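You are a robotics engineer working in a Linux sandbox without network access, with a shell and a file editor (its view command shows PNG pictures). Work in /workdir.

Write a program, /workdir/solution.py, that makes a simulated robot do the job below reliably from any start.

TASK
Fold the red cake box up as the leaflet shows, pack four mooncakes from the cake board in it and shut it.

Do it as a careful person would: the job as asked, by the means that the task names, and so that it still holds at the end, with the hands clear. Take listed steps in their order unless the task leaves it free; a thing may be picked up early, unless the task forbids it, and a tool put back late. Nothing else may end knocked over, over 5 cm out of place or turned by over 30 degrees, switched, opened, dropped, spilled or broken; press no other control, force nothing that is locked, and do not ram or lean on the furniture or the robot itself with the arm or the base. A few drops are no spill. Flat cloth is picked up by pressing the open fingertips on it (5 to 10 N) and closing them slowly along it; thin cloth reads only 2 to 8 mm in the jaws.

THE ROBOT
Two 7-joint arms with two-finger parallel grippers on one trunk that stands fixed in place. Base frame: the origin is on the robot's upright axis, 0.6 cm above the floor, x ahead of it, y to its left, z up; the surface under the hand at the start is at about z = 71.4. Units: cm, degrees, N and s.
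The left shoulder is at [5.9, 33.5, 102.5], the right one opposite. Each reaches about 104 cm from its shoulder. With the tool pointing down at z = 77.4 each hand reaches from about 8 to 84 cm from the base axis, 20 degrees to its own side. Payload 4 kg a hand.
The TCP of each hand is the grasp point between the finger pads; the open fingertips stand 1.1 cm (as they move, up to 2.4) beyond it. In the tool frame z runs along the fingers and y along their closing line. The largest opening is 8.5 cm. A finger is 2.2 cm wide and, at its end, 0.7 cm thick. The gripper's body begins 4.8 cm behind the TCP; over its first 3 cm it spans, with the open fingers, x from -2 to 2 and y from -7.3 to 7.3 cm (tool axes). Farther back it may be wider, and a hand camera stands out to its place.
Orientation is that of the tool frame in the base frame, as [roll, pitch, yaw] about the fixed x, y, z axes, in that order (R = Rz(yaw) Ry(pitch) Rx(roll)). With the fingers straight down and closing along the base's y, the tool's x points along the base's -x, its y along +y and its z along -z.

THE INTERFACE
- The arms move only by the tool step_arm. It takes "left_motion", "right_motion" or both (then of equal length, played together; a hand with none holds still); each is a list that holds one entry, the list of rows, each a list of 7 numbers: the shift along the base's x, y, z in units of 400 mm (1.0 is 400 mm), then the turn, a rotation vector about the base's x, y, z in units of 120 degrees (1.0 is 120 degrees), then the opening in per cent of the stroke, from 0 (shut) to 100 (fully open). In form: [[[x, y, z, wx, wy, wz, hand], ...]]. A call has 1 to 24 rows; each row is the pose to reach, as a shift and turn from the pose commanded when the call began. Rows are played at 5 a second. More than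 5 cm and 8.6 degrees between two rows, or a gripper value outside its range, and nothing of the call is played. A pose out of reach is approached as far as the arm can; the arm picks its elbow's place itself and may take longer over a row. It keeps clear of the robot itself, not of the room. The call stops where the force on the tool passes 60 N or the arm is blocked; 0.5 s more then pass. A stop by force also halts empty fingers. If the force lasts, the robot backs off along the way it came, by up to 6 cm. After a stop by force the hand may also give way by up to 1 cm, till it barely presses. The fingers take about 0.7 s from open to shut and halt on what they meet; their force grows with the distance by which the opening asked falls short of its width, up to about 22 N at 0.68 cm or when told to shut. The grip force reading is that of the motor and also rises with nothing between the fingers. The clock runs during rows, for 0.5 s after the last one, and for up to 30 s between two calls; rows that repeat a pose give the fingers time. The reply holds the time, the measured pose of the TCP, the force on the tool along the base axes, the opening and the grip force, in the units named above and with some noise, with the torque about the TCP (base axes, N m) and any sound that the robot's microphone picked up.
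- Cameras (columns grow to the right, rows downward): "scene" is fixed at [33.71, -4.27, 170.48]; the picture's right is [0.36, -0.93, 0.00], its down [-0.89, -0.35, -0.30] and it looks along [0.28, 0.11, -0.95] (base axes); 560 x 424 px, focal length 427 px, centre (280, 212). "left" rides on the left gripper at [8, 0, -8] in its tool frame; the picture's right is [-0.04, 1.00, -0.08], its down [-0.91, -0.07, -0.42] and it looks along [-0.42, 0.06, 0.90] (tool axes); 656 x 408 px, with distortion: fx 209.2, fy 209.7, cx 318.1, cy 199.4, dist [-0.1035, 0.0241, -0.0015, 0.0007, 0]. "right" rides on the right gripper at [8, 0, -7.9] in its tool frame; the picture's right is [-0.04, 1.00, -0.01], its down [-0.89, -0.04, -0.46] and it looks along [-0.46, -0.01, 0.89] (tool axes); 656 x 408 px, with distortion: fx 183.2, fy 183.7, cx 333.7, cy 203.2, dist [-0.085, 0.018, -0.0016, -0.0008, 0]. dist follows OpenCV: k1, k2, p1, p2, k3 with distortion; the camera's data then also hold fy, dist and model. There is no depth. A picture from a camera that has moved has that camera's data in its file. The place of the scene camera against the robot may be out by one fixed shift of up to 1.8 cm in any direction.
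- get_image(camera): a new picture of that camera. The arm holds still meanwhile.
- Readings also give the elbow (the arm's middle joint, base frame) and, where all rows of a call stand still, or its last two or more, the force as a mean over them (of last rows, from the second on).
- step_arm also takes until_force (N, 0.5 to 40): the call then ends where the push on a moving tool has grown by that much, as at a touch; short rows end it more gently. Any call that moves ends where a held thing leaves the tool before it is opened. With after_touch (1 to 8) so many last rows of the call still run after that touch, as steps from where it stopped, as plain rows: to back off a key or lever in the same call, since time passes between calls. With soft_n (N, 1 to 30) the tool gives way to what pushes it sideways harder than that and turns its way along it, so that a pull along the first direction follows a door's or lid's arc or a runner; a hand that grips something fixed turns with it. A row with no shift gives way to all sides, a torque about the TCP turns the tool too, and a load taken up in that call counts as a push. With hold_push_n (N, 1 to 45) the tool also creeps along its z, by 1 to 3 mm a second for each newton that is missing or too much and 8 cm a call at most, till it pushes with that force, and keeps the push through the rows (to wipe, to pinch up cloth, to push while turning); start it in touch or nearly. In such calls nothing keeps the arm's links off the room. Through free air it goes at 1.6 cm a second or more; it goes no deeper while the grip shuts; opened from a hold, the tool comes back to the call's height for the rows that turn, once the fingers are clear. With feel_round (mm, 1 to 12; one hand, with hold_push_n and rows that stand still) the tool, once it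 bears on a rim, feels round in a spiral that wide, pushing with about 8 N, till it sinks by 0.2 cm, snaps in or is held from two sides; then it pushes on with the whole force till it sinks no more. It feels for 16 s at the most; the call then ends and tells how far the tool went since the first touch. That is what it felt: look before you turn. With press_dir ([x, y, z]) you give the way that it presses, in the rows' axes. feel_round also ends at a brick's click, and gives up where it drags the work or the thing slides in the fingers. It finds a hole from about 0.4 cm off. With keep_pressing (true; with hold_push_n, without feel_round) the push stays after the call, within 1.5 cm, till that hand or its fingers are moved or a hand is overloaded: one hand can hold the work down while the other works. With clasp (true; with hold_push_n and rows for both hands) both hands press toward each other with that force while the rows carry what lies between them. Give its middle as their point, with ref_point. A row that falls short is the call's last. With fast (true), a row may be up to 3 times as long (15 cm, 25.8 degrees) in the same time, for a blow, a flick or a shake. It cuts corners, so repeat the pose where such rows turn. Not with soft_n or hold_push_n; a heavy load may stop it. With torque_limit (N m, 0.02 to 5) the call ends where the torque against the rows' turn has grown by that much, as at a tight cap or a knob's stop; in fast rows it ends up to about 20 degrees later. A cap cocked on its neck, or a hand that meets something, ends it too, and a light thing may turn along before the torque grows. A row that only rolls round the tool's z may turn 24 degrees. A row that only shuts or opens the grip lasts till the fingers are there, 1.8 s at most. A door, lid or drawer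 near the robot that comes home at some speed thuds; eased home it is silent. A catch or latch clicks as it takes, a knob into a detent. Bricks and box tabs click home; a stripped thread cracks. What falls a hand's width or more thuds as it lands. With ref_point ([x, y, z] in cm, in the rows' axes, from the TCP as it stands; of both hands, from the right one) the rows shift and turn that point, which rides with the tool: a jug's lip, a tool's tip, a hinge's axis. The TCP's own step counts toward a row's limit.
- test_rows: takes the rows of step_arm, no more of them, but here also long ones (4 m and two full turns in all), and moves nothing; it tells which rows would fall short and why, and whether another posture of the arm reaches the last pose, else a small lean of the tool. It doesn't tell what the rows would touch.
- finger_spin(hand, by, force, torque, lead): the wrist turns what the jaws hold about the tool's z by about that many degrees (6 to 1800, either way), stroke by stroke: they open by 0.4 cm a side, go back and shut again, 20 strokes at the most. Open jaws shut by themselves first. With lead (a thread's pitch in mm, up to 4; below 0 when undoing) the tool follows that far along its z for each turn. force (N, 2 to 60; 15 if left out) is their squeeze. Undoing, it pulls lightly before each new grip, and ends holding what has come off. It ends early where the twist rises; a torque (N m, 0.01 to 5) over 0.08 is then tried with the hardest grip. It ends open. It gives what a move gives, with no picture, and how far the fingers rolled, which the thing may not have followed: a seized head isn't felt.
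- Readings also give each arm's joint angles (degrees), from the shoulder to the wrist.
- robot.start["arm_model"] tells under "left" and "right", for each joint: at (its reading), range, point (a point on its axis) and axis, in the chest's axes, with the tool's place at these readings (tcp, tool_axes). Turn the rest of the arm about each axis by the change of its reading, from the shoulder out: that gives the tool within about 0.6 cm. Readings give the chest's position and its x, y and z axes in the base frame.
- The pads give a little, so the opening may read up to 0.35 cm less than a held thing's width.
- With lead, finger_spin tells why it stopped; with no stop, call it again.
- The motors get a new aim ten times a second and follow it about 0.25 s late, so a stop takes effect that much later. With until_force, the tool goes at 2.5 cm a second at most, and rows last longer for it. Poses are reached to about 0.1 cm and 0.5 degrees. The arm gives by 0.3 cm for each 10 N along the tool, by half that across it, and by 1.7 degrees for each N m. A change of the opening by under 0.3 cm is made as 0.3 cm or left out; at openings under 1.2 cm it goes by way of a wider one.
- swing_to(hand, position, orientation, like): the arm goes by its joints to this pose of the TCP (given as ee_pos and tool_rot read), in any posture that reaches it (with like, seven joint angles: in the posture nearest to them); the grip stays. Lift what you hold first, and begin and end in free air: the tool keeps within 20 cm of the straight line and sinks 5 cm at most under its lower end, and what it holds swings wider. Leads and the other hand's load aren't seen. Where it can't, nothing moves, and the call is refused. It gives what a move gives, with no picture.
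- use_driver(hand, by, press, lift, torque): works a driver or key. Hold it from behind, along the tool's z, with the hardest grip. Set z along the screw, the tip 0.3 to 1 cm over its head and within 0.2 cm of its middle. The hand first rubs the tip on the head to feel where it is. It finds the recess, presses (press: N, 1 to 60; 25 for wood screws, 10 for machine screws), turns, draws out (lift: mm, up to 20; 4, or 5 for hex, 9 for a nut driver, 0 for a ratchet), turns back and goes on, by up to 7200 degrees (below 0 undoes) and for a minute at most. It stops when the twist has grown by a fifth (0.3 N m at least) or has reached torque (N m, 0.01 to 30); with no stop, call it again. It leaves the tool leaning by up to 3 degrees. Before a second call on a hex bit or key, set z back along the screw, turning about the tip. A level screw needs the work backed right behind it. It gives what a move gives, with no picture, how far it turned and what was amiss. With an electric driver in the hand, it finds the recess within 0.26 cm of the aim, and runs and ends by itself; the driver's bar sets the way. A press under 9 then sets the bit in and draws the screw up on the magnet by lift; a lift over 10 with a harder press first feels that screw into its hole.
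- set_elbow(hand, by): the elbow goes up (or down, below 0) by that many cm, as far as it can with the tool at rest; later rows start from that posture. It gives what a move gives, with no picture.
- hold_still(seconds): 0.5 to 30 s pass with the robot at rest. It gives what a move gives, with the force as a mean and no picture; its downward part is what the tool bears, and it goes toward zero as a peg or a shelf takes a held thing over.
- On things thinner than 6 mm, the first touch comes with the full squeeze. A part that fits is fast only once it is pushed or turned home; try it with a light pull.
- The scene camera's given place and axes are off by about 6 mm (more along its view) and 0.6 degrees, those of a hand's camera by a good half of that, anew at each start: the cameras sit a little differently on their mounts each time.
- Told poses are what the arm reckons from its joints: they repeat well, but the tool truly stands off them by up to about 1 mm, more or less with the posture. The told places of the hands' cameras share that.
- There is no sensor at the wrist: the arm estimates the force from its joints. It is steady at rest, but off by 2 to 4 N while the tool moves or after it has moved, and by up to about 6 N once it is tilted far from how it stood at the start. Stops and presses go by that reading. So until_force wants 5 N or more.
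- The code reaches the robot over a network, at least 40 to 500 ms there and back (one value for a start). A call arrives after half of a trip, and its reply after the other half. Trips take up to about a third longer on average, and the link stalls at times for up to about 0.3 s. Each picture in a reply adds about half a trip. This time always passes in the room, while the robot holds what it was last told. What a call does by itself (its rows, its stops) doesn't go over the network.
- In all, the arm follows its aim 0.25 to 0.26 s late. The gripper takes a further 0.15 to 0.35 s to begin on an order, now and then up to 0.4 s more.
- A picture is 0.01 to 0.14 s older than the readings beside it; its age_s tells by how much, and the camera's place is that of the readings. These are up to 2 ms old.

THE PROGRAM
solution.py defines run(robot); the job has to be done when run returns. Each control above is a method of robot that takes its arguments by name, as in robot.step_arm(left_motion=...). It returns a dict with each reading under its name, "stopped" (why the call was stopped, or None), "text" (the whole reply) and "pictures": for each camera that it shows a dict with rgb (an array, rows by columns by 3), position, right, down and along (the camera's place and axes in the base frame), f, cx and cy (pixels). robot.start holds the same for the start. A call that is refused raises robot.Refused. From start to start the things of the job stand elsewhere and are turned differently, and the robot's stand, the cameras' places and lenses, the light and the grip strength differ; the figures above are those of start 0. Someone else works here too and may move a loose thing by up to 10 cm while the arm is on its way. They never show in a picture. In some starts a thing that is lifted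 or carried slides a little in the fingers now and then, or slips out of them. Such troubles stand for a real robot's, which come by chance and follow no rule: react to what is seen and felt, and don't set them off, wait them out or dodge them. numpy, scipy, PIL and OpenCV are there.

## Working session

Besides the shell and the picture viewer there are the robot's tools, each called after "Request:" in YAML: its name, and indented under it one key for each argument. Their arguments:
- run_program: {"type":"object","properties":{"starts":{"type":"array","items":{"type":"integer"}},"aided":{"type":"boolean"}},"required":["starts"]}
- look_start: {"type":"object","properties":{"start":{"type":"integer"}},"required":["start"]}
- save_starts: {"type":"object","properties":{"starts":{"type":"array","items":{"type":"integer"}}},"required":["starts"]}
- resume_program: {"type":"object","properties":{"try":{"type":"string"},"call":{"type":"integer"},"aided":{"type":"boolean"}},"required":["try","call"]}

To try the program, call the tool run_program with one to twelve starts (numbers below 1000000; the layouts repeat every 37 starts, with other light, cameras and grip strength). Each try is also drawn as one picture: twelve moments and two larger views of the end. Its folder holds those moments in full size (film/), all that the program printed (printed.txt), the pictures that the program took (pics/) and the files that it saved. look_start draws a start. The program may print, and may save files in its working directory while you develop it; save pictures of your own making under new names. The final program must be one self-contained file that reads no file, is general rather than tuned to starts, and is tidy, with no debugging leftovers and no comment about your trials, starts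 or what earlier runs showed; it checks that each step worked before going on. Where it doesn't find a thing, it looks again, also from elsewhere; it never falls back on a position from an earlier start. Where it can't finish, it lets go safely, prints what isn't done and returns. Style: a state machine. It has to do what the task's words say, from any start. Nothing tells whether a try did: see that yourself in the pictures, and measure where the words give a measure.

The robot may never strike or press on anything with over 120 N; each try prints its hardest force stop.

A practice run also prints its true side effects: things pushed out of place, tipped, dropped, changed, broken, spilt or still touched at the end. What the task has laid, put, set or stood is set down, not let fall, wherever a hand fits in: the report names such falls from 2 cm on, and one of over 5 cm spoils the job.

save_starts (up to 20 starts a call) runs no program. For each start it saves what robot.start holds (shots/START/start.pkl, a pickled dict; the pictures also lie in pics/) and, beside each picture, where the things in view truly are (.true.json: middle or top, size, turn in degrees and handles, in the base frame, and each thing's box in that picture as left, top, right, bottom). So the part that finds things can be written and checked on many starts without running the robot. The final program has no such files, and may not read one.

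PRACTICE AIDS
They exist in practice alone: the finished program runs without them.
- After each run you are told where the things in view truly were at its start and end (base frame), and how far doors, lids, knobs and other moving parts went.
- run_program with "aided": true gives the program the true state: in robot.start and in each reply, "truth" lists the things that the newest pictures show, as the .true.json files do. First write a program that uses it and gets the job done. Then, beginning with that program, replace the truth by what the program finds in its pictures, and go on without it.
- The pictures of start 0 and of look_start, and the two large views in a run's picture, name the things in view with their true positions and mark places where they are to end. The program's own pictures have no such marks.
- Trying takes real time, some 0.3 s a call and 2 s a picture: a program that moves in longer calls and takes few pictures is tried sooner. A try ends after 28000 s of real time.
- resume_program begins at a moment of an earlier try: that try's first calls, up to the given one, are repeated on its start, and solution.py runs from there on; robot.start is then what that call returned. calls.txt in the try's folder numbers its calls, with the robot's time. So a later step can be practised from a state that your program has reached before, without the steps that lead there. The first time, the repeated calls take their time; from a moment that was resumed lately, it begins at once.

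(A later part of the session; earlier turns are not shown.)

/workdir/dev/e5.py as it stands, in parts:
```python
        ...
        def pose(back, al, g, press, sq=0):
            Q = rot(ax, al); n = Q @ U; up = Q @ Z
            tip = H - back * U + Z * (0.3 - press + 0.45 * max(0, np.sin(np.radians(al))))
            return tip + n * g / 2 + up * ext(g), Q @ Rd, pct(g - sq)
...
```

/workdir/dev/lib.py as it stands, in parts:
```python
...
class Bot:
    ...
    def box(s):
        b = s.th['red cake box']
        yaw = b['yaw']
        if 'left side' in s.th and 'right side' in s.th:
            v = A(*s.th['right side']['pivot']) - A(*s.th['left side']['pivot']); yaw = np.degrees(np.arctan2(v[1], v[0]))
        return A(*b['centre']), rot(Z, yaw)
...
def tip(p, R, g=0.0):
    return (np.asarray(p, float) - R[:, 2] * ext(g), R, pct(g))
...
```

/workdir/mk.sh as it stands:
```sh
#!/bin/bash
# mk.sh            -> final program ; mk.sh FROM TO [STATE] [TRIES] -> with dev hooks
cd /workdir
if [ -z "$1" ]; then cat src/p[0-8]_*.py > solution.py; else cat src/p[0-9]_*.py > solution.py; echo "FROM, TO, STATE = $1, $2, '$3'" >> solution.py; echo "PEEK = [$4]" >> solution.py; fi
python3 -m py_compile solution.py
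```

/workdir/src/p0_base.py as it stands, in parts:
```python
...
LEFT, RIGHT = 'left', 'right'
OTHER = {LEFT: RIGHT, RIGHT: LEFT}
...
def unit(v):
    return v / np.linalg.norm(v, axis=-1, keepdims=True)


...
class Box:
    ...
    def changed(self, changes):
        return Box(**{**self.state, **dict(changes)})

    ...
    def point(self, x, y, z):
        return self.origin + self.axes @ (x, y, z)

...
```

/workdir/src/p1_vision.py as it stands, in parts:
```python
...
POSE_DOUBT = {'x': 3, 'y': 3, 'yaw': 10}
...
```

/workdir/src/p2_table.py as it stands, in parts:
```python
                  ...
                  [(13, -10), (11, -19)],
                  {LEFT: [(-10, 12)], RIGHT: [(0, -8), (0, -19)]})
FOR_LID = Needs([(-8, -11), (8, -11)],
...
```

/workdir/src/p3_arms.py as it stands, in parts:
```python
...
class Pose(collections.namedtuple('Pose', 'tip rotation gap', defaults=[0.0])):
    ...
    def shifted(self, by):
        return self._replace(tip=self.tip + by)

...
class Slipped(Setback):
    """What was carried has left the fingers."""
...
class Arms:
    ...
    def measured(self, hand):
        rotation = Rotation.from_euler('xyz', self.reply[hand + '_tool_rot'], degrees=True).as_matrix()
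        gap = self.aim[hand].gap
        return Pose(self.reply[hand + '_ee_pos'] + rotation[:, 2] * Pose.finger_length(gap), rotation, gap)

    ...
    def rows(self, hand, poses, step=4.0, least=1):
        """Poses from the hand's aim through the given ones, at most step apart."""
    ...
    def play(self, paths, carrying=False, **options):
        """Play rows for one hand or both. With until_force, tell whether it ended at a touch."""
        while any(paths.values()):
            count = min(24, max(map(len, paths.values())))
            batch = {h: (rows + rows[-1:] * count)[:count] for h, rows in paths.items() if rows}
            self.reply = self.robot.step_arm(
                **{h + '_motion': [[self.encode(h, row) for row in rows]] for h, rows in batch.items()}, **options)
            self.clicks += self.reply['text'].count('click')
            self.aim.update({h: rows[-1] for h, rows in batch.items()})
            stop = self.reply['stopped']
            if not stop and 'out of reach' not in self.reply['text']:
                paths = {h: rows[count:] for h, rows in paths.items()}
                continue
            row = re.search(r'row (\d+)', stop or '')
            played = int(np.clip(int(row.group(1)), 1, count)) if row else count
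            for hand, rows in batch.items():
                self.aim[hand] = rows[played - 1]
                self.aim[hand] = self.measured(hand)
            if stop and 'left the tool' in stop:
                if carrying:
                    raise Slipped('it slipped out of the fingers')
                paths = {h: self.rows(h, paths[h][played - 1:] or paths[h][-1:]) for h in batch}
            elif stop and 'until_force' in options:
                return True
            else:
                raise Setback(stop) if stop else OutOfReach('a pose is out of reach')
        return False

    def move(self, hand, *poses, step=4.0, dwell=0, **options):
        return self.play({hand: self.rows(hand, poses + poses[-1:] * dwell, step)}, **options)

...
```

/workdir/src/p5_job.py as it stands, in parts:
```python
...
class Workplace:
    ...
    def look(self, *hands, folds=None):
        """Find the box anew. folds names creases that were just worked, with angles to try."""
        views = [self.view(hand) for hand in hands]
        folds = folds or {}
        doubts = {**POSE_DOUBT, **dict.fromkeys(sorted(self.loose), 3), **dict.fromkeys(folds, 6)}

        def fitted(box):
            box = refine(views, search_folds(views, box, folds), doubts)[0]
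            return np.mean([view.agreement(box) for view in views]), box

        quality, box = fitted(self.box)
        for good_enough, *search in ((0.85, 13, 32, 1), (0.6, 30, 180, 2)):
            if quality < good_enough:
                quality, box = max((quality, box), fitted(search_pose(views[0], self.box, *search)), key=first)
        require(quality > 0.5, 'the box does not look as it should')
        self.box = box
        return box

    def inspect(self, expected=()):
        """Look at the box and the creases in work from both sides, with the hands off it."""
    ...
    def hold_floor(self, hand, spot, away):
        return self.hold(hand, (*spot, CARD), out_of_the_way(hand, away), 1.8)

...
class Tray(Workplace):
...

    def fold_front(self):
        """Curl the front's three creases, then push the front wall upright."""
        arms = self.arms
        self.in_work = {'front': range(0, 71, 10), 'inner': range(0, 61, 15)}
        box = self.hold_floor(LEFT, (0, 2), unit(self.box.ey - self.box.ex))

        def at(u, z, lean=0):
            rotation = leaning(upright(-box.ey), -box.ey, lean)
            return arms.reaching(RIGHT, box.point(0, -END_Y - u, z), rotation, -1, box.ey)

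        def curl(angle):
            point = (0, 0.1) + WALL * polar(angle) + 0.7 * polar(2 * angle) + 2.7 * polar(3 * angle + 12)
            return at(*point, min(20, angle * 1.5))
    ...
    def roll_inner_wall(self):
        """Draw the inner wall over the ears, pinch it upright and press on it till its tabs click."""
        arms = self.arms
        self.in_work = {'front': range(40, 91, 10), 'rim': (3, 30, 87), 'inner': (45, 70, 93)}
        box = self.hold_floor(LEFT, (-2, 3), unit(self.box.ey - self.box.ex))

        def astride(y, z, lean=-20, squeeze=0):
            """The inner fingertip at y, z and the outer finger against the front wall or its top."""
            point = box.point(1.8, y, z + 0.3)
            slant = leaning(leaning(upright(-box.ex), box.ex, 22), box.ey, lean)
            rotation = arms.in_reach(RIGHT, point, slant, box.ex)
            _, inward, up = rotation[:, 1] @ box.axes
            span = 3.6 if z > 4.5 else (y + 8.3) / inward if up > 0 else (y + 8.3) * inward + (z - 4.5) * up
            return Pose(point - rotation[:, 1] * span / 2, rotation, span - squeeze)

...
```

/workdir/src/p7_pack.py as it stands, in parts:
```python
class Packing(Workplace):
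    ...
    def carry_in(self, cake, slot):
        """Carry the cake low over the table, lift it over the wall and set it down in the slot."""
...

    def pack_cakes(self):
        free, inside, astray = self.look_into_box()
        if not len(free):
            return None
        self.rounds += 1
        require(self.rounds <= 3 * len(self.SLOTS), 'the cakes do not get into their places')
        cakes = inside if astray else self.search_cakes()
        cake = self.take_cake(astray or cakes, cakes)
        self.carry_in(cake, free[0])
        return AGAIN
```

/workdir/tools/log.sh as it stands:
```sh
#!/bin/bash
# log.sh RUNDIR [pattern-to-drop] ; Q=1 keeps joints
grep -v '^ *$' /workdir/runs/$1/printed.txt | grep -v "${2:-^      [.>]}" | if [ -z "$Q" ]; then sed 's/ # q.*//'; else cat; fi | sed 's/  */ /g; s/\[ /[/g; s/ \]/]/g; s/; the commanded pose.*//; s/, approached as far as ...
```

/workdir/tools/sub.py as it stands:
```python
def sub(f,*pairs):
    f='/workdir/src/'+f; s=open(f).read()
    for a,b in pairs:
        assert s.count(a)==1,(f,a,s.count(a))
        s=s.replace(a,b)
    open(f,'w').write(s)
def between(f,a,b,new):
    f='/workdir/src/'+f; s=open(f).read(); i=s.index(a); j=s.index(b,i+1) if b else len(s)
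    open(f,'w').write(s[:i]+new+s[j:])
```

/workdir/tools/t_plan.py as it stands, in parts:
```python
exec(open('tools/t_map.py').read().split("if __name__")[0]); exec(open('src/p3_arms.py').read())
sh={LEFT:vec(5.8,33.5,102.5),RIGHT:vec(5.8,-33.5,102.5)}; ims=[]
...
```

```bash
cd /workdir && python3 - <<'E'
exec(open('tools/sub.py').read())
sub('p5_job.py',("self.hold_floor(LEFT, (-2, 3), unit(self.box.ey - self.box.ex))","self.hold_for_front()"),
("box = self.hold_floor(LEFT, (0, 2), unit(self.box.ey - self.box.ex))","box = self.hold_for_front()"),
("    def fold_front(self):","""    def hold_for_front(self):
        return self.hold_floor(LEFT, (-1.2, 1.6), unit(self.box.ey - self.box.ex))

    def fold_front(self):"""),("box.point(1.8, y, z + 0.3)","box.point(2.3, y, z + 0.3)"),
("""        self.box = box
        return box

    def inspect""","""        self.box = self.box.changed({name: box[name] for name in (*POSE_DOUBT, *folds)})
        return self.box

    def inspect"""))
sub('p2_table.py',("RIGHT: [(0, -8), (0, -19)]","RIGHT: [(0, -8), (0, -19), (14, 8)]"))
between('p3_arms.py',"            for hand, rows in batch.items():\n                self.aim[hand] = rows[played","            elif stop and 'until_force'",'''            self.aim.update({h: rows[played - 1] for h, rows in batch.items()})
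            rest = {h: [self.aim[h], *paths.get(h, [])[played:]] for h in OTHER}
            self.aim.update({h: self.measured(h) for h in (OTHER if stop else batch)})
            if stop and 'left the tool' in stop:
                if carrying:
                    raise Slipped('it slipped out of the fingers')
                paths = {h: self.rows(h, poses) for h, poses in rest.items()}
''')
sub('p7_pack.py',("""        self.carry_in(cake, free[0])
""","""        grip = self.arms.aim[RIGHT]
        try:
            self.carry_in(cake, free[0])
        except Setback as trouble:
            if not isinstance(trouble, Slipped):
                self.put_back(grip)
            raise
"""),("    def pack_cakes(self):","""    def put_back(self, grip):
        above = (pose.shifted((self.box['z'] + 7 - pose.tip[2]) * Z) for pose in (self.arms.aim[RIGHT], grip))
        self.arms.move(RIGHT, *above, grip, step=1)

    def pack_cakes(self):"""))
E
grep -h -A3 "left the tool" runs/056_start2/calls.txt | head -5; grep -h "left the tool" runs/057_start26/printed.txt | head -3; grep -h -m1 "out of reach" runs/055_start31/printed.txt;  Q= tools/log.sh 055_start31 zzz | grep -E "\[(179|18[0-6])\]" | cut -c1-110; ./mk.sh 0 20
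```

```text
   [219] !! stopped in row 4 (right hand): the held thing left the tool; the commanded pose is now the measured one
   [243] !! heard: click, click | stopped in row 7 (right hand): the held thing left the tool; the commanded pose is now the measured one
   [180] !! right hand out of reach, approached as far as the arm can: row 10 (row 10: the arm would meet the other arm; short by 0.3 cm and 3.0 degrees)
 .[179] r [0.1 -19.4 0.3] give [0.14 0.03 -0.07] gap 0.0 14.3
 [180] !! right hand out of reach: row 10 (row 10: the arm would meet the other arm; short by 0.3 cm and 3.0 d
 .[180] r [0.1 -16.5 2.3] give [0. 0. 0.] gap 0.0 14.2
 [181] !! right hand out of reach: row 2 (row 2: the arm would meet the other arm; short by 1.1 cm and 0.0 deg
 .[181] r [0.1 -16.3 2.6] give [0. 0. 0.] gap 0.0 14.3
 [182] !! right hand out of reach: row 1
 [183] !! right hand out of reach: row 1 (row 1: the arm would meet the other arm; short by 0.5 cm and 0.0 deg
 .[183] r [0.1 -16.3 2.6] give [0. 0. 0.] gap 0.0 14.3
 [184] !! right hand out of reach: row 1
 .[185] l [-2.5 4.5 16.6] give [-0.04 -0.05 -0.03] gap 0.0 19.5
 .[186] l [-18.8 -6.7 16.9] give [0.09 0.02 -0.06] gap 0.0 19.5
```

Request:
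run_program:
  starts: [2,31,1,32,9,16,28,36]
  aided: true

```text
start 2: the program ran to its end; ended at 665 s after 333 calls; force stops 0; side effects: none; picture: runs/058_start2/film.png
truly, at the start (base frame, cm): red cake box middle [50.6, 17.8, 72.5], turned -81.0 degrees; mooncake middle [62.1, -9.0, 74.9], turned -99.0 degrees; red cake box inside top [50.7, 17.9, 72.6], turned -81.0 degrees; mooncake middle [54.9, -10.9, 74.9], turned -44.0 degrees; mooncake middle [66.7, -15.9, 74.9], turned -87.0 degrees; mooncake middle [60.3, -18.2, 74.9], turned -10.0 degrees; red cake box left side middle [49.0, 27.5, 72.5], turned to 0.0 degrees (shut 90.0, open 0.0); red cake box back wall middle [60.7, 19.5, 72.5], turned to -0.0 degrees (shut 90.0, open 0.0); red cake box front wall middle [40.4, 16.2, 72.5], turned to -0.0 degrees (shut 90.0, open 0.0); red cake box left back ear middle [59.1, 29.2, 72.5], turned to 0.0 degrees (shut 90.0, open 0.0); red cake box right side middle [52.1, 8.2, 72.5], turned to 0.0 degrees (shut 90.0, open 0.0); red cake box left front ear middle [38.6, 25.8, 72.5], turned to -0.0 degrees (shut 90.0, open 0.0); red cake box wall top middle [37.9, 15.8, 72.5], turned to -0.0 degrees (shut 90.0, open 0.0); red cake box inner wall middle [35.5, 15.4, 72.5], turned to 0.0 degrees (shut 90.0, open 0.0); cake board middle [60.1, -13.5, 72.9], turned -56.0 degrees; red cake box right back ear middle [62.3, 9.8, 72.5], turned to 0.0 degrees (shut 90.0, open 0.0)
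truly, at the end (base frame, cm): red cake box middle [51.5, 17.4, 72.5], turned -83.0 degrees; mooncake middle [62.1, -9.0, 74.9], turned -99.0 degrees; red cake box inside top [51.7, 17.5, 72.6], turned -83.0 degrees; mooncake middle [54.9, -10.9, 74.9], turned -44.0 degrees; mooncake middle [66.7, -15.9, 74.9], turned -87.0 degrees; mooncake middle [60.3, -18.2, 74.9], turned -10.0 degrees; red cake box inner wall middle [41.4, 16.2, 77.8], turned to 29.7 degrees (shut 90.0, open 0.0); red cake box right front ear middle [44.2, 11.5, 74.7], turned to 85.3 degrees (shut 90.0, open 0.0); red cake box left back ear middle [58.6, 23.6, 74.7], turned to 91.0 degrees (shut 90.0, open 0.0); red cake box wall top middle [40.2, 16.0, 75.7], turned to 52.0 degrees (shut 90.0, open 0.0); red cake box left side middle [50.5, 25.1, 74.7], turned to 89.2 degrees (shut 90.0, open 0.0); red cake box right side middle [52.5, 9.8, 74.7], turned to 89.1 degrees (shut 90.0, open 0.0); red cake box front wall middle [41.8, 16.2, 73.9], turned to 41.2 degrees (shut 90.0, open 0.0); red cake box right back ear middle [59.9, 13.2, 74.7], turned to 89.9 degrees (shut 90.0, open 0.0); red cake box left front ear middle [42.9, 21.4, 74.7], turned to 85.4 degrees (shut 90.0, open 0.0); red cake box back wall middle [61.8, 18.7, 72.5], turned to 0.0 degrees (shut 90.0, open 0.0)
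truly, parts that move: red cake box left side turns from 90 (shut) to 0 (open) degrees: 0 at the start, 0 to 156.1 on the way, 89.2 at the end; red cake box back wall turns from 90 (shut) to 0 (open) degrees: -0 at the start, -0 to -0 on the way, 0 at the end; red cake box front wall turns from 90 (shut) to 0 (open) degrees: -0 at the start, -0 to 90.7 on the way, 41.2 at the end; red cake box left back ear turns from 90 (shut) to 0 (open) degrees: 0 at the start, -63.5 to 160.1 on the way, 91 at the end; red cake box right side turns from 90 (shut) to 0 (open) degrees: 0 at the start, 0 to 155.3 on the way, 89.1 at the end; red cake box left front ear turns from 90 (shut) to 0 (open) degrees: -0 at the start, -63.5 to 160.6 on the way, 85.4 at the end; red cake box wall top turns from 90 (shut) to 0 (open) degrees: -0 at the start, -0 to 97.7 on the way, 52 at the end; red cake box inner wall turns from 90 (shut) to 0 (open) degrees: 0 at the start, 0 to 58.1 on the way, 29.7 at the end

start 31: the program ran to its end; ended at 961 s after 501 calls; force stops 0; side effects: none; picture: runs/058_start31/film.png
truly, at the start (base frame, cm): red cake box middle [64.0, 21.0, 72.0], turned 36.0 degrees; mooncake middle [87.4, -12.2, 74.5], turned 177.0 degrees; red cake box inside top [63.9, 21.2, 72.1], turned 36.0 degrees; mooncake middle [79.4, -4.5, 74.5], turned -68.0 degrees; mooncake middle [85.9, -6.2, 74.5], turned -21.0 degrees; mooncake middle [77.9, -15.9, 74.5], turned 171.0 degrees; red cake box left back ear middle [50.1, 23.6, 72.0], turned to 0.0 degrees (shut 90.0, open 0.0); red cake box back wall middle [57.9, 29.4, 72.0], turned to -0.0 degrees (shut 90.0, open 0.0); red cake box left lid wing middle [44.9, 32.4, 72.0], turned to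 0.0 degrees (shut 90.0, open 0.0); red cake box lid middle [52.2, 37.3, 72.0], turned to 0.0 degrees (shut 90.0, open 0.0); red cake box left side middle [56.1, 15.3, 72.0], turned to 0.0 degrees (shut 90.0, open 0.0); red cake box right back ear middle [65.9, 35.1, 72.0], turned to 0.0 degrees (shut 90.0, open 0.0); red cake box right lid wing middle [59.2, 42.8, 72.0], turned to 0.0 degrees (shut 90.0, open 0.0); red cake box lid flap middle [46.7, 44.9, 72.0], turned to 0.0 degrees (shut 90.0, open 0.0); red cake box right side middle [72.0, 26.8, 72.0], turned to 0.0 degrees (shut 90.0, open 0.0); red cake box left front ear middle [62.3, 6.8, 72.0], turned to -0.0 degrees (shut 90.0, open 0.0)
truly, at the end (base frame, cm): red cake box middle [61.2, 9.0, 72.0], turned -71.0 degrees; red cake box inside top [61.4, 9.1, 72.1], turned -71.0 degrees; red cake box left lid wing middle [59.3, 15.9, 74.6], turned to 91.3 degrees (shut 90.0, open 0.0); red cake box left side middle [58.8, 16.3, 74.1], turned to 89.8 degrees (shut 90.0, open 0.0); red cake box right side middle [63.7, 1.7, 74.1], turned to 89.1 degrees (shut 90.0, open 0.0); red cake box right lid wing middle [63.9, 2.3, 74.6], turned to 89.4 degrees (shut 90.0, open 0.0); red cake box wall top middle [53.8, 6.5, 76.3], turned to 85.6 degrees (shut 90.0, open 0.0); red cake box lid middle [61.9, 9.2, 76.2], turned to 92.4 degrees (shut 90.0, open 0.0); red cake box lid flap middle [54.6, 6.7, 74.5], turned to 87.2 degrees (shut 90.0, open 0.0); red cake box inner wall middle [54.2, 6.6, 74.2], turned to 93.4 degrees (shut 90.0, open 0.0); red cake box front wall middle [53.5, 6.4, 74.1], turned to 89.3 degrees (shut 90.0, open 0.0); red cake box back wall middle [69.0, 11.7, 74.1], turned to 87.9 degrees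 (shut 90.0, open 0.0); cake board middle [83.5, -8.7, 72.4], turned 10.0 degrees; cake box leaflet middle [102.3, 38.8, 85.1], turned -60.0 degrees
truly, parts that move: red cake box left back ear turns from 90 (shut) to 0 (open) degrees: 0 at the start, -56.7 to 158.6 on the way, 89.4 at the end; red cake box back wall turns from 90 (shut) to 0 (open) degrees: -0 at the start, -0.4 to 90.6 on the way, 87.9 at the end; red cake box left lid wing turns from 90 (shut) to 0 (open) degrees: 0 at the start, 0 to 159.6 on the way, 91.3 at the end; red cake box lid turns from 90 (shut) to 0 (open) degrees: 0 at the start, -1 to 92.4 on the way, 92.4 at the end; red cake box left side turns from 90 (shut) to 0 (open) degrees: 0 at the start, 0 to 154 on the way, 89.8 at the end; red cake box right back ear turns from 90 (shut) to 0 (open) degrees: 0 at the start, -27.9 to 158.4 on the way, 89.4 at the end; red cake box right lid wing turns from 90 (shut) to 0 (open) degrees: 0 at the start, 0 to 156.6 on the way, 89.4 at the end; red cake box lid flap turns from 90 (shut) to 0 (open) degrees: 0 at the start, 0 to 104.4 on the way, 87.2 at the end

start 1: the program ran to its end; ended at 1079 s after 519 calls; force stops 0; side effects: none; picture: runs/058_start1/film.png
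truly, at the start (base frame, cm): red cake box middle [53.1, 15.5, 72.9], turned -69.0 degrees; mooncake middle [72.4, -21.4, 75.2], turned -44.0 degrees; red cake box inside top [53.3, 15.6, 73.1], turned -69.0 degrees; mooncake middle [68.7, -11.2, 75.2], turned -96.0 degrees; mooncake middle [81.3, -14.8, 75.2], turned -17.0 degrees; mooncake middle [77.8, -6.7, 75.2], turned 110.0 degrees; red cake box left side middle [49.7, 24.7, 72.9], turned to 0.0 degrees (shut 90.0, open 0.0); red cake box front wall middle [43.4, 11.9, 72.9], turned to -0.0 degrees (shut 90.0, open 0.0); red cake box right side middle [56.6, 6.3, 72.9], turned to 0.0 degrees (shut 90.0, open 0.0); red cake box back wall middle [62.8, 19.1, 72.9], turned to -0.0 degrees (shut 90.0, open 0.0); red cake box wall top middle [41.1, 11.0, 72.9], turned to -0.0 degrees (shut 90.0, open 0.0); red cake box left front ear middle [39.8, 21.0, 72.9], turned to -0.0 degrees (shut 90.0, open 0.0); red cake box left back ear middle [59.3, 28.3, 72.9], turned to 0.0 degrees (shut 90.0, open 0.0); red cake box inner wall middle [38.8, 10.1, 72.9], turned to 0.0 degrees (shut 90.0, open 0.0); red cake box right front ear middle [46.7, 2.6, 72.9], turned to -0.0 degrees (shut 90.0, open 0.0); red cake box right back ear middle [66.2, 9.9, 72.9], turned to 0.0 degrees (shut 90.0, open 0.0)
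truly, at the end (base frame, cm): red cake box middle [50.6, 7.9, 72.9], turned -85.0 degrees; red cake box inside top [50.8, 8.0, 73.1], turned -85.0 degrees; red cake box right side middle [51.3, 0.3, 75.1], turned to 89.8 degrees (shut 90.0, open 0.0); red cake box left side middle [50.0, 15.6, 75.1], turned to 89.8 degrees (shut 90.0, open 0.0); red cake box right lid wing middle [51.7, 0.9, 75.4], turned to 92.1 degrees (shut 90.0, open 0.0); red cake box left lid wing middle [50.5, 15.1, 75.4], turned to 93.1 degrees (shut 90.0, open 0.0); red cake box lid middle [51.3, 8.0, 77.1], turned to 93.9 degrees (shut 90.0, open 0.0); red cake box wall top middle [42.8, 7.3, 77.2], turned to 85.8 degrees (shut 90.0, open 0.0); red cake box lid flap middle [43.6, 7.3, 75.2], turned to 85.7 degrees (shut 90.0, open 0.0); red cake box inner wall middle [43.2, 7.3, 75.1], turned to 93.3 degrees (shut 90.0, open 0.0); red cake box front wall middle [42.5, 7.2, 75.1], turned to 89.3 degrees (shut 90.0, open 0.0); red cake box back wall middle [58.8, 8.6, 75.1], turned to 87.1 degrees (shut 90.0, open 0.0); cake board middle [73.6, -14.5, 73.4], turned 113.0 degrees
truly, parts that move: red cake box left side turns from 90 (shut) to 0 (open) degrees: 0 at the start, 0 to 147.8 on the way, 89.8 at the end; red cake box front wall turns from 90 (shut) to 0 (open) degrees: -0 at the start, -0 to 90.7 on the way, 89.3 at the end; red cake box right side turns from 90 (shut) to 0 (open) degrees: 0 at the start, 0 to 154.8 on the way, 89.8 at the end; red cake box back wall turns from 90 (shut) to 0 (open) degrees: -0 at the start, -0.7 to 90.6 on the way, 87.1 at the end; red cake box wall top turns from 90 (shut) to 0 (open) degrees: -0 at the start, -0 to 89.5 on the way, 85.8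 at the end; red cake box left front ear turns from 90 (shut) to 0 (open) degrees: -0 at the start, -33.1 to 158.1 on the way, 89.5 at the end; red cake box left back ear turns from 90 (shut) to 0 (open) degrees: 0 at the start, -33.1 to 159.2 on the way, 89.3 at the end; red cake box inner wall turns from 90 (shut) to 0 (open) degrees: 0 at the start, 0 to 131.1 on the way, 93.3 at the end

start 32: the program ran to its end; ended at 1299 s after 650 calls; force stops 0; side effects: mooncake broken; picture: runs/058_start32/film.png
truly, at the start (base frame, cm): red cake box middle [45.0, 17.0, 72.6], turned -43.0 degrees; mooncake middle [47.1, -8.3, 75.0], turned 99.0 degrees; red cake box inside top [45.1, 17.2, 72.7], turned -43.0 degrees; mooncake middle [49.4, -17.4, 75.0], turned -100.0 degrees; mooncake middle [54.7, -11.8, 75.0], turned -175.0 degrees; mooncake middle [42.1, -12.3, 75.0], turned -103.0 degrees; red cake box back wall middle [52.0, 24.6, 72.6], turned to -0.0 degrees (shut 90.0, open 0.0); red cake box right back ear middle [59.2, 17.9, 72.6], turned to 0.0 degrees (shut 90.0, open 0.0); red cake box right side middle [52.2, 10.4, 72.6], turned to 0.0 degrees (shut 90.0, open 0.0); cake board middle [48.3, -12.4, 73.0], turned 63.0 degrees; red cake box left back ear middle [44.8, 31.2, 72.6], turned to 0.0 degrees (shut 90.0, open 0.0); red cake box left side middle [37.8, 23.7, 72.6], turned to 0.0 degrees (shut 90.0, open 0.0); red cake box lid middle [58.7, 31.8, 72.6], turned to 0.0 degrees (shut 90.0, open 0.0); red cake box right lid wing middle [65.4, 26.0, 72.6], turned to 0.0 degrees (shut 90.0, open 0.0); red cake box front wall middle [38.0, 9.5, 72.6], turned to -0.0 degrees (shut 90.0, open 0.0); red cake box right front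 ear middle [45.0, 2.7, 72.6], turned to -0.0 degrees (shut 90.0, open 0.0)
truly, at the end (base frame, cm): red cake box inside top [46.7, 13.0, 72.7], turned -91.0 degrees; cake board middle [48.3, -12.4, 73.0], turned 63.0 degrees; red cake box right lid wing middle [46.8, 5.7, 75.2], turned to 89.6 degrees (shut 90.0, open 0.0); red cake box right side middle [46.3, 5.3, 74.8], turned to 90.0 degrees (shut 90.0, open 0.0); red cake box left side middle [46.7, 20.6, 74.8], turned to 90.3 degrees (shut 90.0, open 0.0); red cake box left lid wing middle [47.1, 20.1, 75.2], turned to 92.4 degrees (shut 90.0, open 0.0); red cake box left front ear middle [38.8, 18.1, 74.7], turned to 89.5 degrees (shut 90.0, open 0.0); red cake box lid middle [47.2, 12.9, 76.8], turned to 93.6 degrees (shut 90.0, open 0.0); red cake box wall top middle [38.6, 13.2, 76.9], turned to 86.6 degrees (shut 90.0, open 0.0); red cake box lid flap middle [39.5, 13.1, 75.0], turned to 85.9 degrees (shut 90.0, open 0.0); red cake box inner wall middle [39.0, 13.1, 74.8], turned to 92.5 degrees (shut 90.0, open 0.0); red cake box front wall middle [38.3, 13.2, 74.8], turned to 89.3 degrees (shut 90.0, open 0.0); red cake box back wall middle [54.8, 12.8, 74.8], turned to 87.1 degrees (shut 90.0, open 0.0)
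truly, parts that move: red cake box back wall turns from 90 (shut) to 0 (open) degrees: -0 at the start, -0.8 to 90.6 on the way, 87.1 at the end; red cake box right back ear turns from 90 (shut) to 0 (open) degrees: 0 at the start, -54 to 157.8 on the way, 89.3 at the end; red cake box right side turns from 90 (shut) to 0 (open) degrees: 0 at the start, 0 to 153.2 on the way, 90 at the end; red cake box left back ear turns from 90 (shut) to 0 (open) degrees: 0 at the start, -61.7 to 159.2 on the way, 89.4 at the end; red cake box left side turns from 90 (shut) to 0 (open) degrees: 0 at the start, 0 to 155.5 on the way, 90.3 at the end; red cake box lid turns from 90 (shut) to 0 (open) degrees: 0 at the start, -0.9 to 93.6 on the way, 93.6 at the end; red cake box right lid wing turns from 90 (shut) to 0 (open) degrees: 0 at the start, 0 to 155.6 on the way, 89.6 at the end; red cake box front wall turns from 90 (shut) to 0 (open) degrees: -0 at the start, -0.1 to 90.7 on the way, 89.3 at the end

start 9: the program ran to its end; ended at 1254 s after 564 calls; force stops 0; side effects: none; picture: runs/058_start9/film.png
truly, at the start (base frame, cm): red cake box middle [51.1, -4.5, 72.6], turned -134.0 degrees; mooncake middle [50.7, -37.5, 75.0], turned -145.0 degrees; red cake box inside top [51.2, -4.7, 72.8], turned -134.0 degrees; mooncake middle [52.2, -27.4, 75.0], turned 5.0 degrees; mooncake middle [43.9, -26.1, 75.0], turned -62.0 degrees; mooncake middle [41.1, -37.6, 75.0], turned -41.0 degrees; red cake box right front ear middle [36.7, -4.1, 72.6], turned to -0.0 degrees (shut 90.0, open 0.0); red cake box front wall middle [43.7, 2.7, 72.6], turned to -0.0 degrees (shut 90.0, open 0.0); red cake box wall top middle [41.9, 4.4, 72.6],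 turned to -0.0 degrees (shut 90.0, open 0.0); red cake box inner wall middle [40.2, 6.2, 72.6], turned to 0.0 degrees (shut 90.0, open 0.0); red cake box right side middle [44.2, -11.5, 72.6], turned to 0.0 degrees (shut 90.0, open 0.0); red cake box left front ear middle [50.4, 9.8, 72.6], turned to -0.0 degrees (shut 90.0, open 0.0); red cake box left side middle [57.9, 2.5, 72.6], turned to 0.0 degrees (shut 90.0, open 0.0); red cake box right back ear middle [51.5, -18.7, 72.6], turned to 0.0 degrees (shut 90.0, open 0.0); red cake box back wall middle [58.4, -11.8, 72.6], turned to -0.0 degrees (shut 90.0, open 0.0); red cake box left back ear middle [65.2, -4.7, 72.6], turned to 0.0 degrees (shut 90.0, open 0.0)
truly, at the end (base frame, cm): red cake box middle [50.0, 5.9, 72.6], turned -86.0 degrees; red cake box inside top [50.2, 5.9, 72.8], turned -86.0 degrees; red cake box right side middle [50.5, -1.8, 74.8], turned to 89.2 degrees (shut 90.0, open 0.0); red cake box right lid wing middle [50.9, -1.2, 75.2], turned to 92.6 degrees (shut 90.0, open 0.0); red cake box left lid wing middle [50.0, 13.0, 75.2], turned to 93.1 degrees (shut 90.0, open 0.0); red cake box left side middle [49.5, 13.6, 74.8], turned to 89.8 degrees (shut 90.0, open 0.0); red cake box right front ear middle [42.5, 0.5, 74.8], turned to 89.5 degrees (shut 90.0, open 0.0); red cake box lid middle [50.7, 6.0, 76.9], turned to 93.4 degrees (shut 90.0, open 0.0); red cake box wall top middle [42.2, 5.4, 77.0], turned to 85.5 degrees (shut 90.0, open 0.0); red cake box lid flap middle [43.0, 5.5, 75.1], turned to 86.1 degrees (shut 90.0, open 0.0); red cake box inner wall middle [42.5, 5.4, 74.9], turned to 93.5 degrees (shut 90.0, open 0.0); cake board middle [46.9, -32.8, 73.1], turned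 159.0 degrees; red cake box front wall middle [41.8, 5.4, 74.8], turned to 89.3 degrees (shut 90.0, open 0.0); red cake box back wall middle [58.3, 6.4, 74.8], turned to 87.1 degrees (shut 90.0, open 0.0)
truly, parts that move: red cake box right front ear turns from 90 (shut) to 0 (open) degrees: -0 at the start, -53.3 to 156.7 on the way, 89.5 at the end; red cake box front wall turns from 90 (shut) to 0 (open) degrees: -0 at the start, -0.1 to 90.7 on the way, 89.3 at the end; red cake box wall top turns from 90 (shut) to 0 (open) degrees: -0 at the start, -0 to 89.1 on the way, 85.5 at the end; red cake box inner wall turns from 90 (shut) to 0 (open) degrees: 0 at the start, 0 to 127.5 on the way, 93.5 at the end; red cake box right side turns from 90 (shut) to 0 (open) degrees: 0 at the start, 0 to 153 on the way, 89.2 at the end; red cake box left front ear turns from 90 (shut) to 0 (open) degrees: -0 at the start, -36.6 to 158.3 on the way, 89.5 at the end; red cake box left side turns from 90 (shut) to 0 (open) degrees: 0 at the start, 0 to 148.7 on the way, 89.8 at the end; red cake box right back ear turns from 90 (shut) to 0 (open) degrees: 0 at the start, -53.3 to 160.8 on the way, 89.4 at the end

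start 16: the program ran to its end; ended at 1180 s after 588 calls; force stops 3, the hardest at 60 N; side effects: none; picture: runs/058_start16/film.png
truly, at the start (base frame, cm): red cake box middle [47.3, 8.1, 72.0], turned 45.0 degrees; mooncake middle [50.0, -12.2, 74.4], turned -55.0 degrees; red cake box inside top [47.1, 8.2, 72.2], turned 45.0 degrees; mooncake middle [42.7, -13.8, 74.4], turned -25.0 degrees; mooncake middle [48.9, -20.8, 74.4], turned 13.0 degrees; mooncake middle [40.1, -22.8, 74.4], turned 91.0 degrees; red cake box right side middle [54.2, 15.0, 72.0], turned to 0.0 degrees (shut 90.0, open 0.0); red cake box right back ear middle [47.0, 22.3, 72.0], turned to 0.0 degrees (shut 90.0, open 0.0); cake board middle [45.6, -17.6, 72.5], turned 169.0 degrees; red cake box back wall middle [40.0, 15.5, 72.0], turned to -0.0 degrees (shut 90.0, open 0.0); red cake box right front ear middle [61.6, 7.5, 72.0], turned to -0.0 degrees (shut 90.0, open 0.0); red cake box front wall middle [54.5, 0.8, 72.0], turned to -0.0 degrees (shut 90.0, open 0.0); red cake box wall top middle [56.3, -1.0, 72.0], turned to -0.0 degrees (shut 90.0, open 0.0); red cake box right lid wing middle [39.2, 28.8, 72.0], turned to 0.0 degrees (shut 90.0, open 0.0); red cake box left side middle [40.3, 1.2, 72.0], turned to 0.0 degrees (shut 90.0, open 0.0); red cake box inner wall middle [58.0, -2.8, 72.0], turned to 0.0 degrees (shut 90.0, open 0.0)
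truly, at the end (base frame, cm): red cake box middle [47.2, 12.1, 72.0], turned -92.0 degrees; mooncake middle [48.2, 16.4, 73.5], turned -20.0 degrees; red cake box inside top [47.4, 12.1, 72.2], turned -92.0 degrees; mooncake middle [48.1, 8.1, 73.5], turned -11.0 degrees; mooncake middle [43.0, 15.1, 73.5], turned -30.0 degrees; mooncake middle [42.9, 9.1, 73.5], turned 93.0 degrees; red cake box left lid wing middle [54.9, 18.8, 82.7], turned to 98.5 degrees (shut 90.0, open 0.0); red cake box lid flap middle [53.3, 11.9, 91.4], turned to 34.8 degrees (shut 90.0, open 0.0); red cake box lid middle [56.3, 11.8, 82.8], turned to 51.8 degrees (shut 90.0, open 0.0); red cake box wall top middle [39.3, 12.4, 76.3], turned to 85.4 degrees (shut 90.0, open 0.0); red cake box left back ear middle [54.9, 17.0, 74.1], turned to 96.5 degrees (shut 90.0, open 0.0); red cake box inner wall middle [39.7, 12.4, 74.2], turned to 93.6 degrees (shut 90.0, open 0.0); red cake box front wall middle [39.0, 12.4, 74.2], turned to 89.3 degrees (shut 90.0, open 0.0); red cake box left side middle [47.5, 19.7, 74.2], turned to 91.8 degrees (shut 90.0, open 0.0); red cake box back wall middle [56.7, 11.8, 73.7], turned to 51.4 degrees (shut 90.0, open 0.0); red cake box right lid wing middle [54.4, 4.6, 82.7], turned to 86.5 degrees (shut 90.0, open 0.0)
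truly, parts that move: red cake box right side turns from 90 (shut) to 0 (open) degrees: 0 at the start, 0 to 151.6 on the way, 88.5 at the end; red cake box right back ear turns from 90 (shut) to 0 (open) degrees: 0 at the start, -47.8 to 172 on the way, 172 at the end; red cake box back wall turns from 90 (shut) to 0 (open) degrees: -0 at the start, -0.1 to 90.6 on the way, 51.4 at the end; red cake box right front ear turns from 90 (shut) to 0 (open) degrees: -0 at the start, -47.8 to 158.5 on the way, 89.9 at the end; red cake box front wall turns from 90 (shut) to 0 (open) degrees: -0 at the start, -0 to 90.8 on the way, 89.3 at the end; red cake box wall top turns from 90 (shut) to 0 (open) degrees: -0 at the start, -0 to 89.4 on the way, 85.4 at the end; red cake box right lid wing turns from 90 (shut) to 0 (open) degrees: 0 at the start, 0 to 159.9 on the way, 86.5 at the end; red cake box left side turns from 90 (shut) to 0 (open) degrees: 0 at the start, 0 to 156.5 on the way, 91.8 at the end

start 28: the program ran to its end; ended at 872 s after 467 calls; force stops 0; side effects: none; picture: runs/058_start28/film.png
truly, at the start (base frame, cm): red cake box middle [51.5, 1.8, 72.8], turned -86.0 degrees; mooncake middle [60.7, -31.4, 75.1], turned -106.0 degrees; red cake box inside top [51.7, 1.8, 72.9], turned -86.0 degrees; mooncake middle [54.0, -24.4, 75.1], turned -71.0 degrees; mooncake middle [48.8, -30.4, 75.1], turned -142.0 degrees; mooncake middle [54.9, -34.4, 75.1], turned -161.0 degrees; red cake box front wall middle [41.2, 1.1, 72.8], turned to -0.0 degrees (shut 90.0, open 0.0); red cake box left front ear middle [40.3, 10.8, 72.8], turned to -0.0 degrees (shut 90.0, open 0.0); red cake box left side middle [50.8, 11.6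, 72.8], turned to 0.0 degrees (shut 90.0, open 0.0); red cake box wall top middle [38.7, 0.9, 72.8], turned to 0.0 degrees (shut 90.0, open 0.0); red cake box inner wall middle [36.3, 0.7, 72.8], turned to 0.0 degrees (shut 90.0, open 0.0); red cake box right front ear middle [41.7, -8.7, 72.8], turned to -0.0 degrees (shut 90.0, open 0.0); red cake box right side middle [52.2, -8.0, 72.8], turned to 0.0 degrees (shut 90.0, open 0.0); red cake box left back ear middle [61.0, 12.3, 72.8], turned to 0.0 degrees (shut 90.0, open 0.0); red cake box back wall middle [61.8, 2.5, 72.8], turned to -0.0 degrees (shut 90.0, open 0.0); red cake box right back ear middle [62.4, -7.3, 72.8], turned to 0.0 degrees (shut 90.0, open 0.0)
truly, at the end (base frame, cm): red cake box middle [51.4, 0.9, 72.8], turned -86.0 degrees; red cake box inside top [51.6, 0.9, 72.9], turned -86.0 degrees; red cake box left lid wing middle [51.3, 8.1, 75.4], turned to 91.1 degrees (shut 90.0, open 0.0); red cake box left side middle [50.8, 8.5, 75.0], turned to 90.1 degrees (shut 90.0, open 0.0); red cake box right lid wing middle [52.4, -6.2, 75.4], turned to 91.4 degrees (shut 90.0, open 0.0); red cake box right side middle [52.0, -6.7, 75.0], turned to 91.3 degrees (shut 90.0, open 0.0); cake board middle [55.1, -29.5, 73.3], turned -149.0 degrees; red cake box lid middle [52.1, 0.9, 77.0], turned to 93.6 degrees (shut 90.0, open 0.0); red cake box wall top middle [43.6, 0.3, 77.1], turned to 86.9 degrees (shut 90.0, open 0.0); red cake box lid flap middle [44.4, 0.4, 75.2], turned to 85.9 degrees (shut 90.0, open 0.0); red cake box inner wall middle [44.0, 0.3, 75.0], turned to 92.1 degrees (shut 90.0, open 0.0); red cake box front wall middle [43.2, 0.3, 75.0], turned to 89.3 degrees (shut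 90.0, open 0.0); red cake box back wall middle [59.6, 1.5, 75.0], turned to 87.1 degrees (shut 90.0, open 0.0)
truly, parts that move: red cake box front wall turns from 90 (shut) to 0 (open) degrees: -0 at the start, -0.1 to 90.8 on the way, 89.3 at the end; red cake box left front ear turns from 90 (shut) to 0 (open) degrees: -0 at the start, -55.3 to 157.9 on the way, 89.5 at the end; red cake box left side turns from 90 (shut) to 0 (open) degrees: 0 at the start, 0 to 153.6 on the way, 90.1 at the end; red cake box wall top turns from 90 (shut) to 0 (open) degrees: 0 at the start, 0 to 91 on the way, 86.9 at the end; red cake box inner wall turns from 90 (shut) to 0 (open) degrees: 0 at the start, 0 to 138.4 on the way, 92.1 at the end; red cake box right front ear turns from 90 (shut) to 0 (open) degrees: -0 at the start, -64.3 to 157.6 on the way, 89.6 at the end; red cake box right side turns from 90 (shut) to 0 (open) degrees: 0 at the start, 0 to 156.3 on the way, 91.3 at the end; red cake box left back ear turns from 90 (shut) to 0 (open) degrees: 0 at the start, -55.2 to 160.7 on the way, 89.4 at the end

start 36: the program ran to its end; ended at 1232 s after 544 calls; force stops 0; side effects: none; picture: runs/058_start36/film.png
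truly, at the start (base frame, cm): red cake box middle [62.0, 17.1, 71.7], turned -33.0 degrees; mooncake middle [87.9, -9.5, 74.0], turned 94.0 degrees; red cake box inside top [62.1, 17.3, 71.9], turned -33.0 degrees; mooncake middle [75.4, -10.5, 74.0], turned 77.0 degrees; mooncake middle [81.1, -3.1, 74.0], turned 70.0 degrees; mooncake middle [81.9, -19.2, 74.0], turned 166.0 degrees; red cake box left side middle [53.8, 22.5, 71.7], turned to 0.0 degrees (shut 90.0, open 0.0); red cake box left front ear middle [48.0, 13.7, 71.7], turned to -0.0 degrees (shut 90.0, open 0.0); red cake box left back ear middle [59.4, 31.1, 71.7], turned to 0.0 degrees (shut 90.0, open 0.0); red cake box front wall middle [56.3, 8.5, 71.7], turned to -0.0 degrees (shut 90.0, open 0.0); red cake box wall top middle [54.9, 6.4, 71.7], turned to -0.0 degrees (shut 90.0, open 0.0); red cake box back wall middle [67.6, 25.8, 71.7], turned to -0.0 degrees (shut 90.0, open 0.0); red cake box inner wall middle [53.6, 4.4, 71.7], turned to 0.0 degrees (shut 90.0, open 0.0); red cake box left lid wing middle [65.8, 39.0, 71.7], turned to 0.0 degrees (shut 90.0, open 0.0); cake board middle [81.7, -11.1, 72.2], turned -38.0 degrees; red cake box right side middle [70.2, 11.7, 71.7], turned to 0.0 degrees (shut 90.0, open 0.0)
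truly, at the end (base frame, cm): red cake box middle [62.6, 8.5, 71.7], turned -67.0 degrees; red cake box inside top [62.8, 8.6, 71.9], turned -67.0 degrees; red cake box left lid wing middle [60.3, 15.2, 74.3], turned to 93.1 degrees (shut 90.0, open 0.0); red cake box left side middle [59.7, 15.6, 73.9], turned to 89.8 degrees (shut 90.0, open 0.0); red cake box right side middle [65.6, 1.4, 73.9], turned to 89.2 degrees (shut 90.0, open 0.0); red cake box right lid wing middle [65.8, 2.1, 74.3], turned to 91.9 degrees (shut 90.0, open 0.0); red cake box wall top middle [55.4, 5.5, 76.1], turned to 85.6 degrees (shut 90.0, open 0.0); red cake box lid flap middle [56.1, 5.8, 74.1], turned to 85.9 degrees (shut 90.0, open 0.0); red cake box inner wall middle [55.7, 5.6, 74.0], turned to 93.4 degrees (shut 90.0, open 0.0); red cake box front wall middle [55.0, 5.3, 73.9], turned to 89.3 degrees (shut 90.0, open 0.0); red cake box lid middle [63.3, 8.8, 75.9], turned to 93.6 degrees (shut 90.0, open 0.0); red cake box back wall middle [70.2, 11.7, 73.9], turned to 87.1 degrees (shut 90.0, open 0.0); cake board middle [81.7, -11.1, 72.2], turned -38.0 degrees
truly, parts that move: red cake box left side turns from 90 (shut) to 0 (open) degrees: 0 at the start, 0 to 144.3 on the way, 89.8 at the end; red cake box left front ear turns from 90 (shut) to 0 (open) degrees: -0 at the start, -23 to 155.9 on the way, 89.5 at the end; red cake box left back ear turns from 90 (shut) to 0 (open) degrees: 0 at the start, -22.9 to 157.5 on the way, 89.3 at the end; red cake box front wall turns from 90 (shut) to 0 (open) degrees: -0 at the start, -0 to 90.7 on the way, 89.3 at the end; red cake box wall top turns from 90 (shut) to 0 (open) degrees: -0 at the start, -0 to 89.3 on the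 way, 85.6 at the end; red cake box back wall turns from 90 (shut) to 0 (open) degrees: -0 at the start, -0.6 to 90.6 on the way, 87.1 at the end; red cake box inner wall turns from 90 (shut) to 0 (open) degrees: 0 at the start, 0 to 127.4 on the way, 93.4 at the end; red cake box left lid wing turns from 90 (shut) to 0 (open) degrees: 0 at the start, 0 to 160.1 on the way, 93.1 at the end
```

```bash
cd /workdir && cat > tools/sum.sh <<'E'
#!/bin/bash
# sum.sh NNN : setbacks and the last looks of each try of a run
for d in /workdir/runs/$1_*; do r=$(basename $d); echo "## $r"; /workdir/tools/log.sh $r > /tmp/l.txt
grep -E "Setback|Not done|Error|thud" /tmp/l.txt | cut -c1-120 | uniq -c | sed 's/^ *//'; grep " cakes " /tmp/l.txt | grep IN | tail -1 | sed 's/^ *\(\[[0-9]*\] cakes ...\).*IN/\1/'; grep "look lr" /tmp/l.txt | tail -1; done
E
chmod +x tools/sum.sh; W=300 tools/sum.sh 058
```

```text
## 058_start1
1 Setback at "fold one side up": the left side is not up
[491] cakes 4/4 [-3.3 3.5 1.6] [3.2 3.6 1.6] [-3.3 -2.8 1.6] [3. -2.8 1.6]
 [519] look lr [50.5 8. -85.3] err [-0.08 -0.15] -0.1 ag [0.96 0.93] ba=82/nan li=96/94 fl=90/nan 
## 058_start16
1 Setback at "fold one side up": the right side is not up
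1 Setback at "shut the lid": the lid is not shut
1 Setback at "shut the lid": stopped in row 4 (left hand): the force on the tool passed its limit at 60 N (the readings ar
1 Setback at "shut the lid": the lid does not go down
1 Setback at "shut the lid": stopped in row 1 (left hand): the force on the tool passed its limit at 60 N (the readings ar
1 Setback at "shut the lid": the lid does not go down
1 Not done: shut the lid
[466] cakes 4/4 [-3.2 3.6 1.7] [3.2 3.7 1.7] [-3.2 -2.8 1.7] [3.2 -2.8 1.7]
 [568] look lr [47.3 12. -91.8] err [0.14 0.01] 0.1 ag [0.83 0.87] ba=54/nan li=46/52 fl=90/46 RBE=90/104 
## 058_start2
1 Setback at "fold the other side up": the right side is not up
5 Setback at "roll the inner wall in": the inner wall jams
1 Not done: roll the inner wall in; make room for the lid; raise the lid; fold the left wing in; fold the right wing in; f
 [311] look lr [51.4 17.6 -82.3] err [-0.1 0.06] 0.2 ag [0.92 0.95] fr=48/41 ri=5/52 in=73/30 
## 058_start28
1 Setback at "pack the cakes": it slipped out of the fingers
[440] cakes 4/4 [-3.2 3.5 1.7] [3.2 3.6 1.7] [-3.2 -2.9 1.7] [3.3 -2.9 1.7]
 [467] look lr [51.2 0.9 -86.] err [-0.03 -0.2] -0.5 ag [0.99 0.91] ba=84/nan li=96/94 fl=90/nan 
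## 058_start31
[474] cakes 4/4 [-3.2 3.6 1.8] [3.4 3.4 1.8] [-3.2 -3. 1.8] [3.2 -2.9 1.8]
 [501] look lr [61.1 9. -71.2] err [-0.02 -0.14] 0.2 ag [0.99 0.95] ba=84/nan li=95/92 fl=90/87 
## 058_start32
1 Setback at "fold one side up": the left side is not up
1 Setback at "pack the cakes": there is no cake between the fingers
[623] cakes 4/4 [-3.3 3.6 1.8] [3.1 3.6 1.8] [-3.2 -3. 1.8] [3.1 -2.9 1.8]
 [650] look lr [46.4 13. -91.1] err [-0.01 -0.09] 0.4 ag [0.94 0.92] ba=84/nan li=95/94 fl=90/nan LW=83/92 
## 058_start36
1 Setback at "fold one side up": the left side is not up
[516] cakes 4/4 [-2.9 3.3 1.5] [3.3 3.5 1.5] [-3. -3.3 1.5] [3.3 -2.9 1.5]
 [544] look lr [62.6 8.4 -67.4] err [0.06 -0.06] 0.3 ag [0.98 0.95] ba=84/nan li=95/nan fl=90/86 
## 058_start9
1 Setback at "fold one side up": the left side is not up
1 Setback at "fold the other side up": the right side is not up
[536] cakes 4/4 [-3.3 3.5 1.7] [3.3 3.4 1.7] [-3.2 -3. 1.7] [3.1 -3. 1.7]
 [564] look lr [49.8 5.9 -86.4] err [0.01 -0.19] -0.2 ag [0.98 0.9] ba=84/nan li=96/93 fl=90/nan 
```

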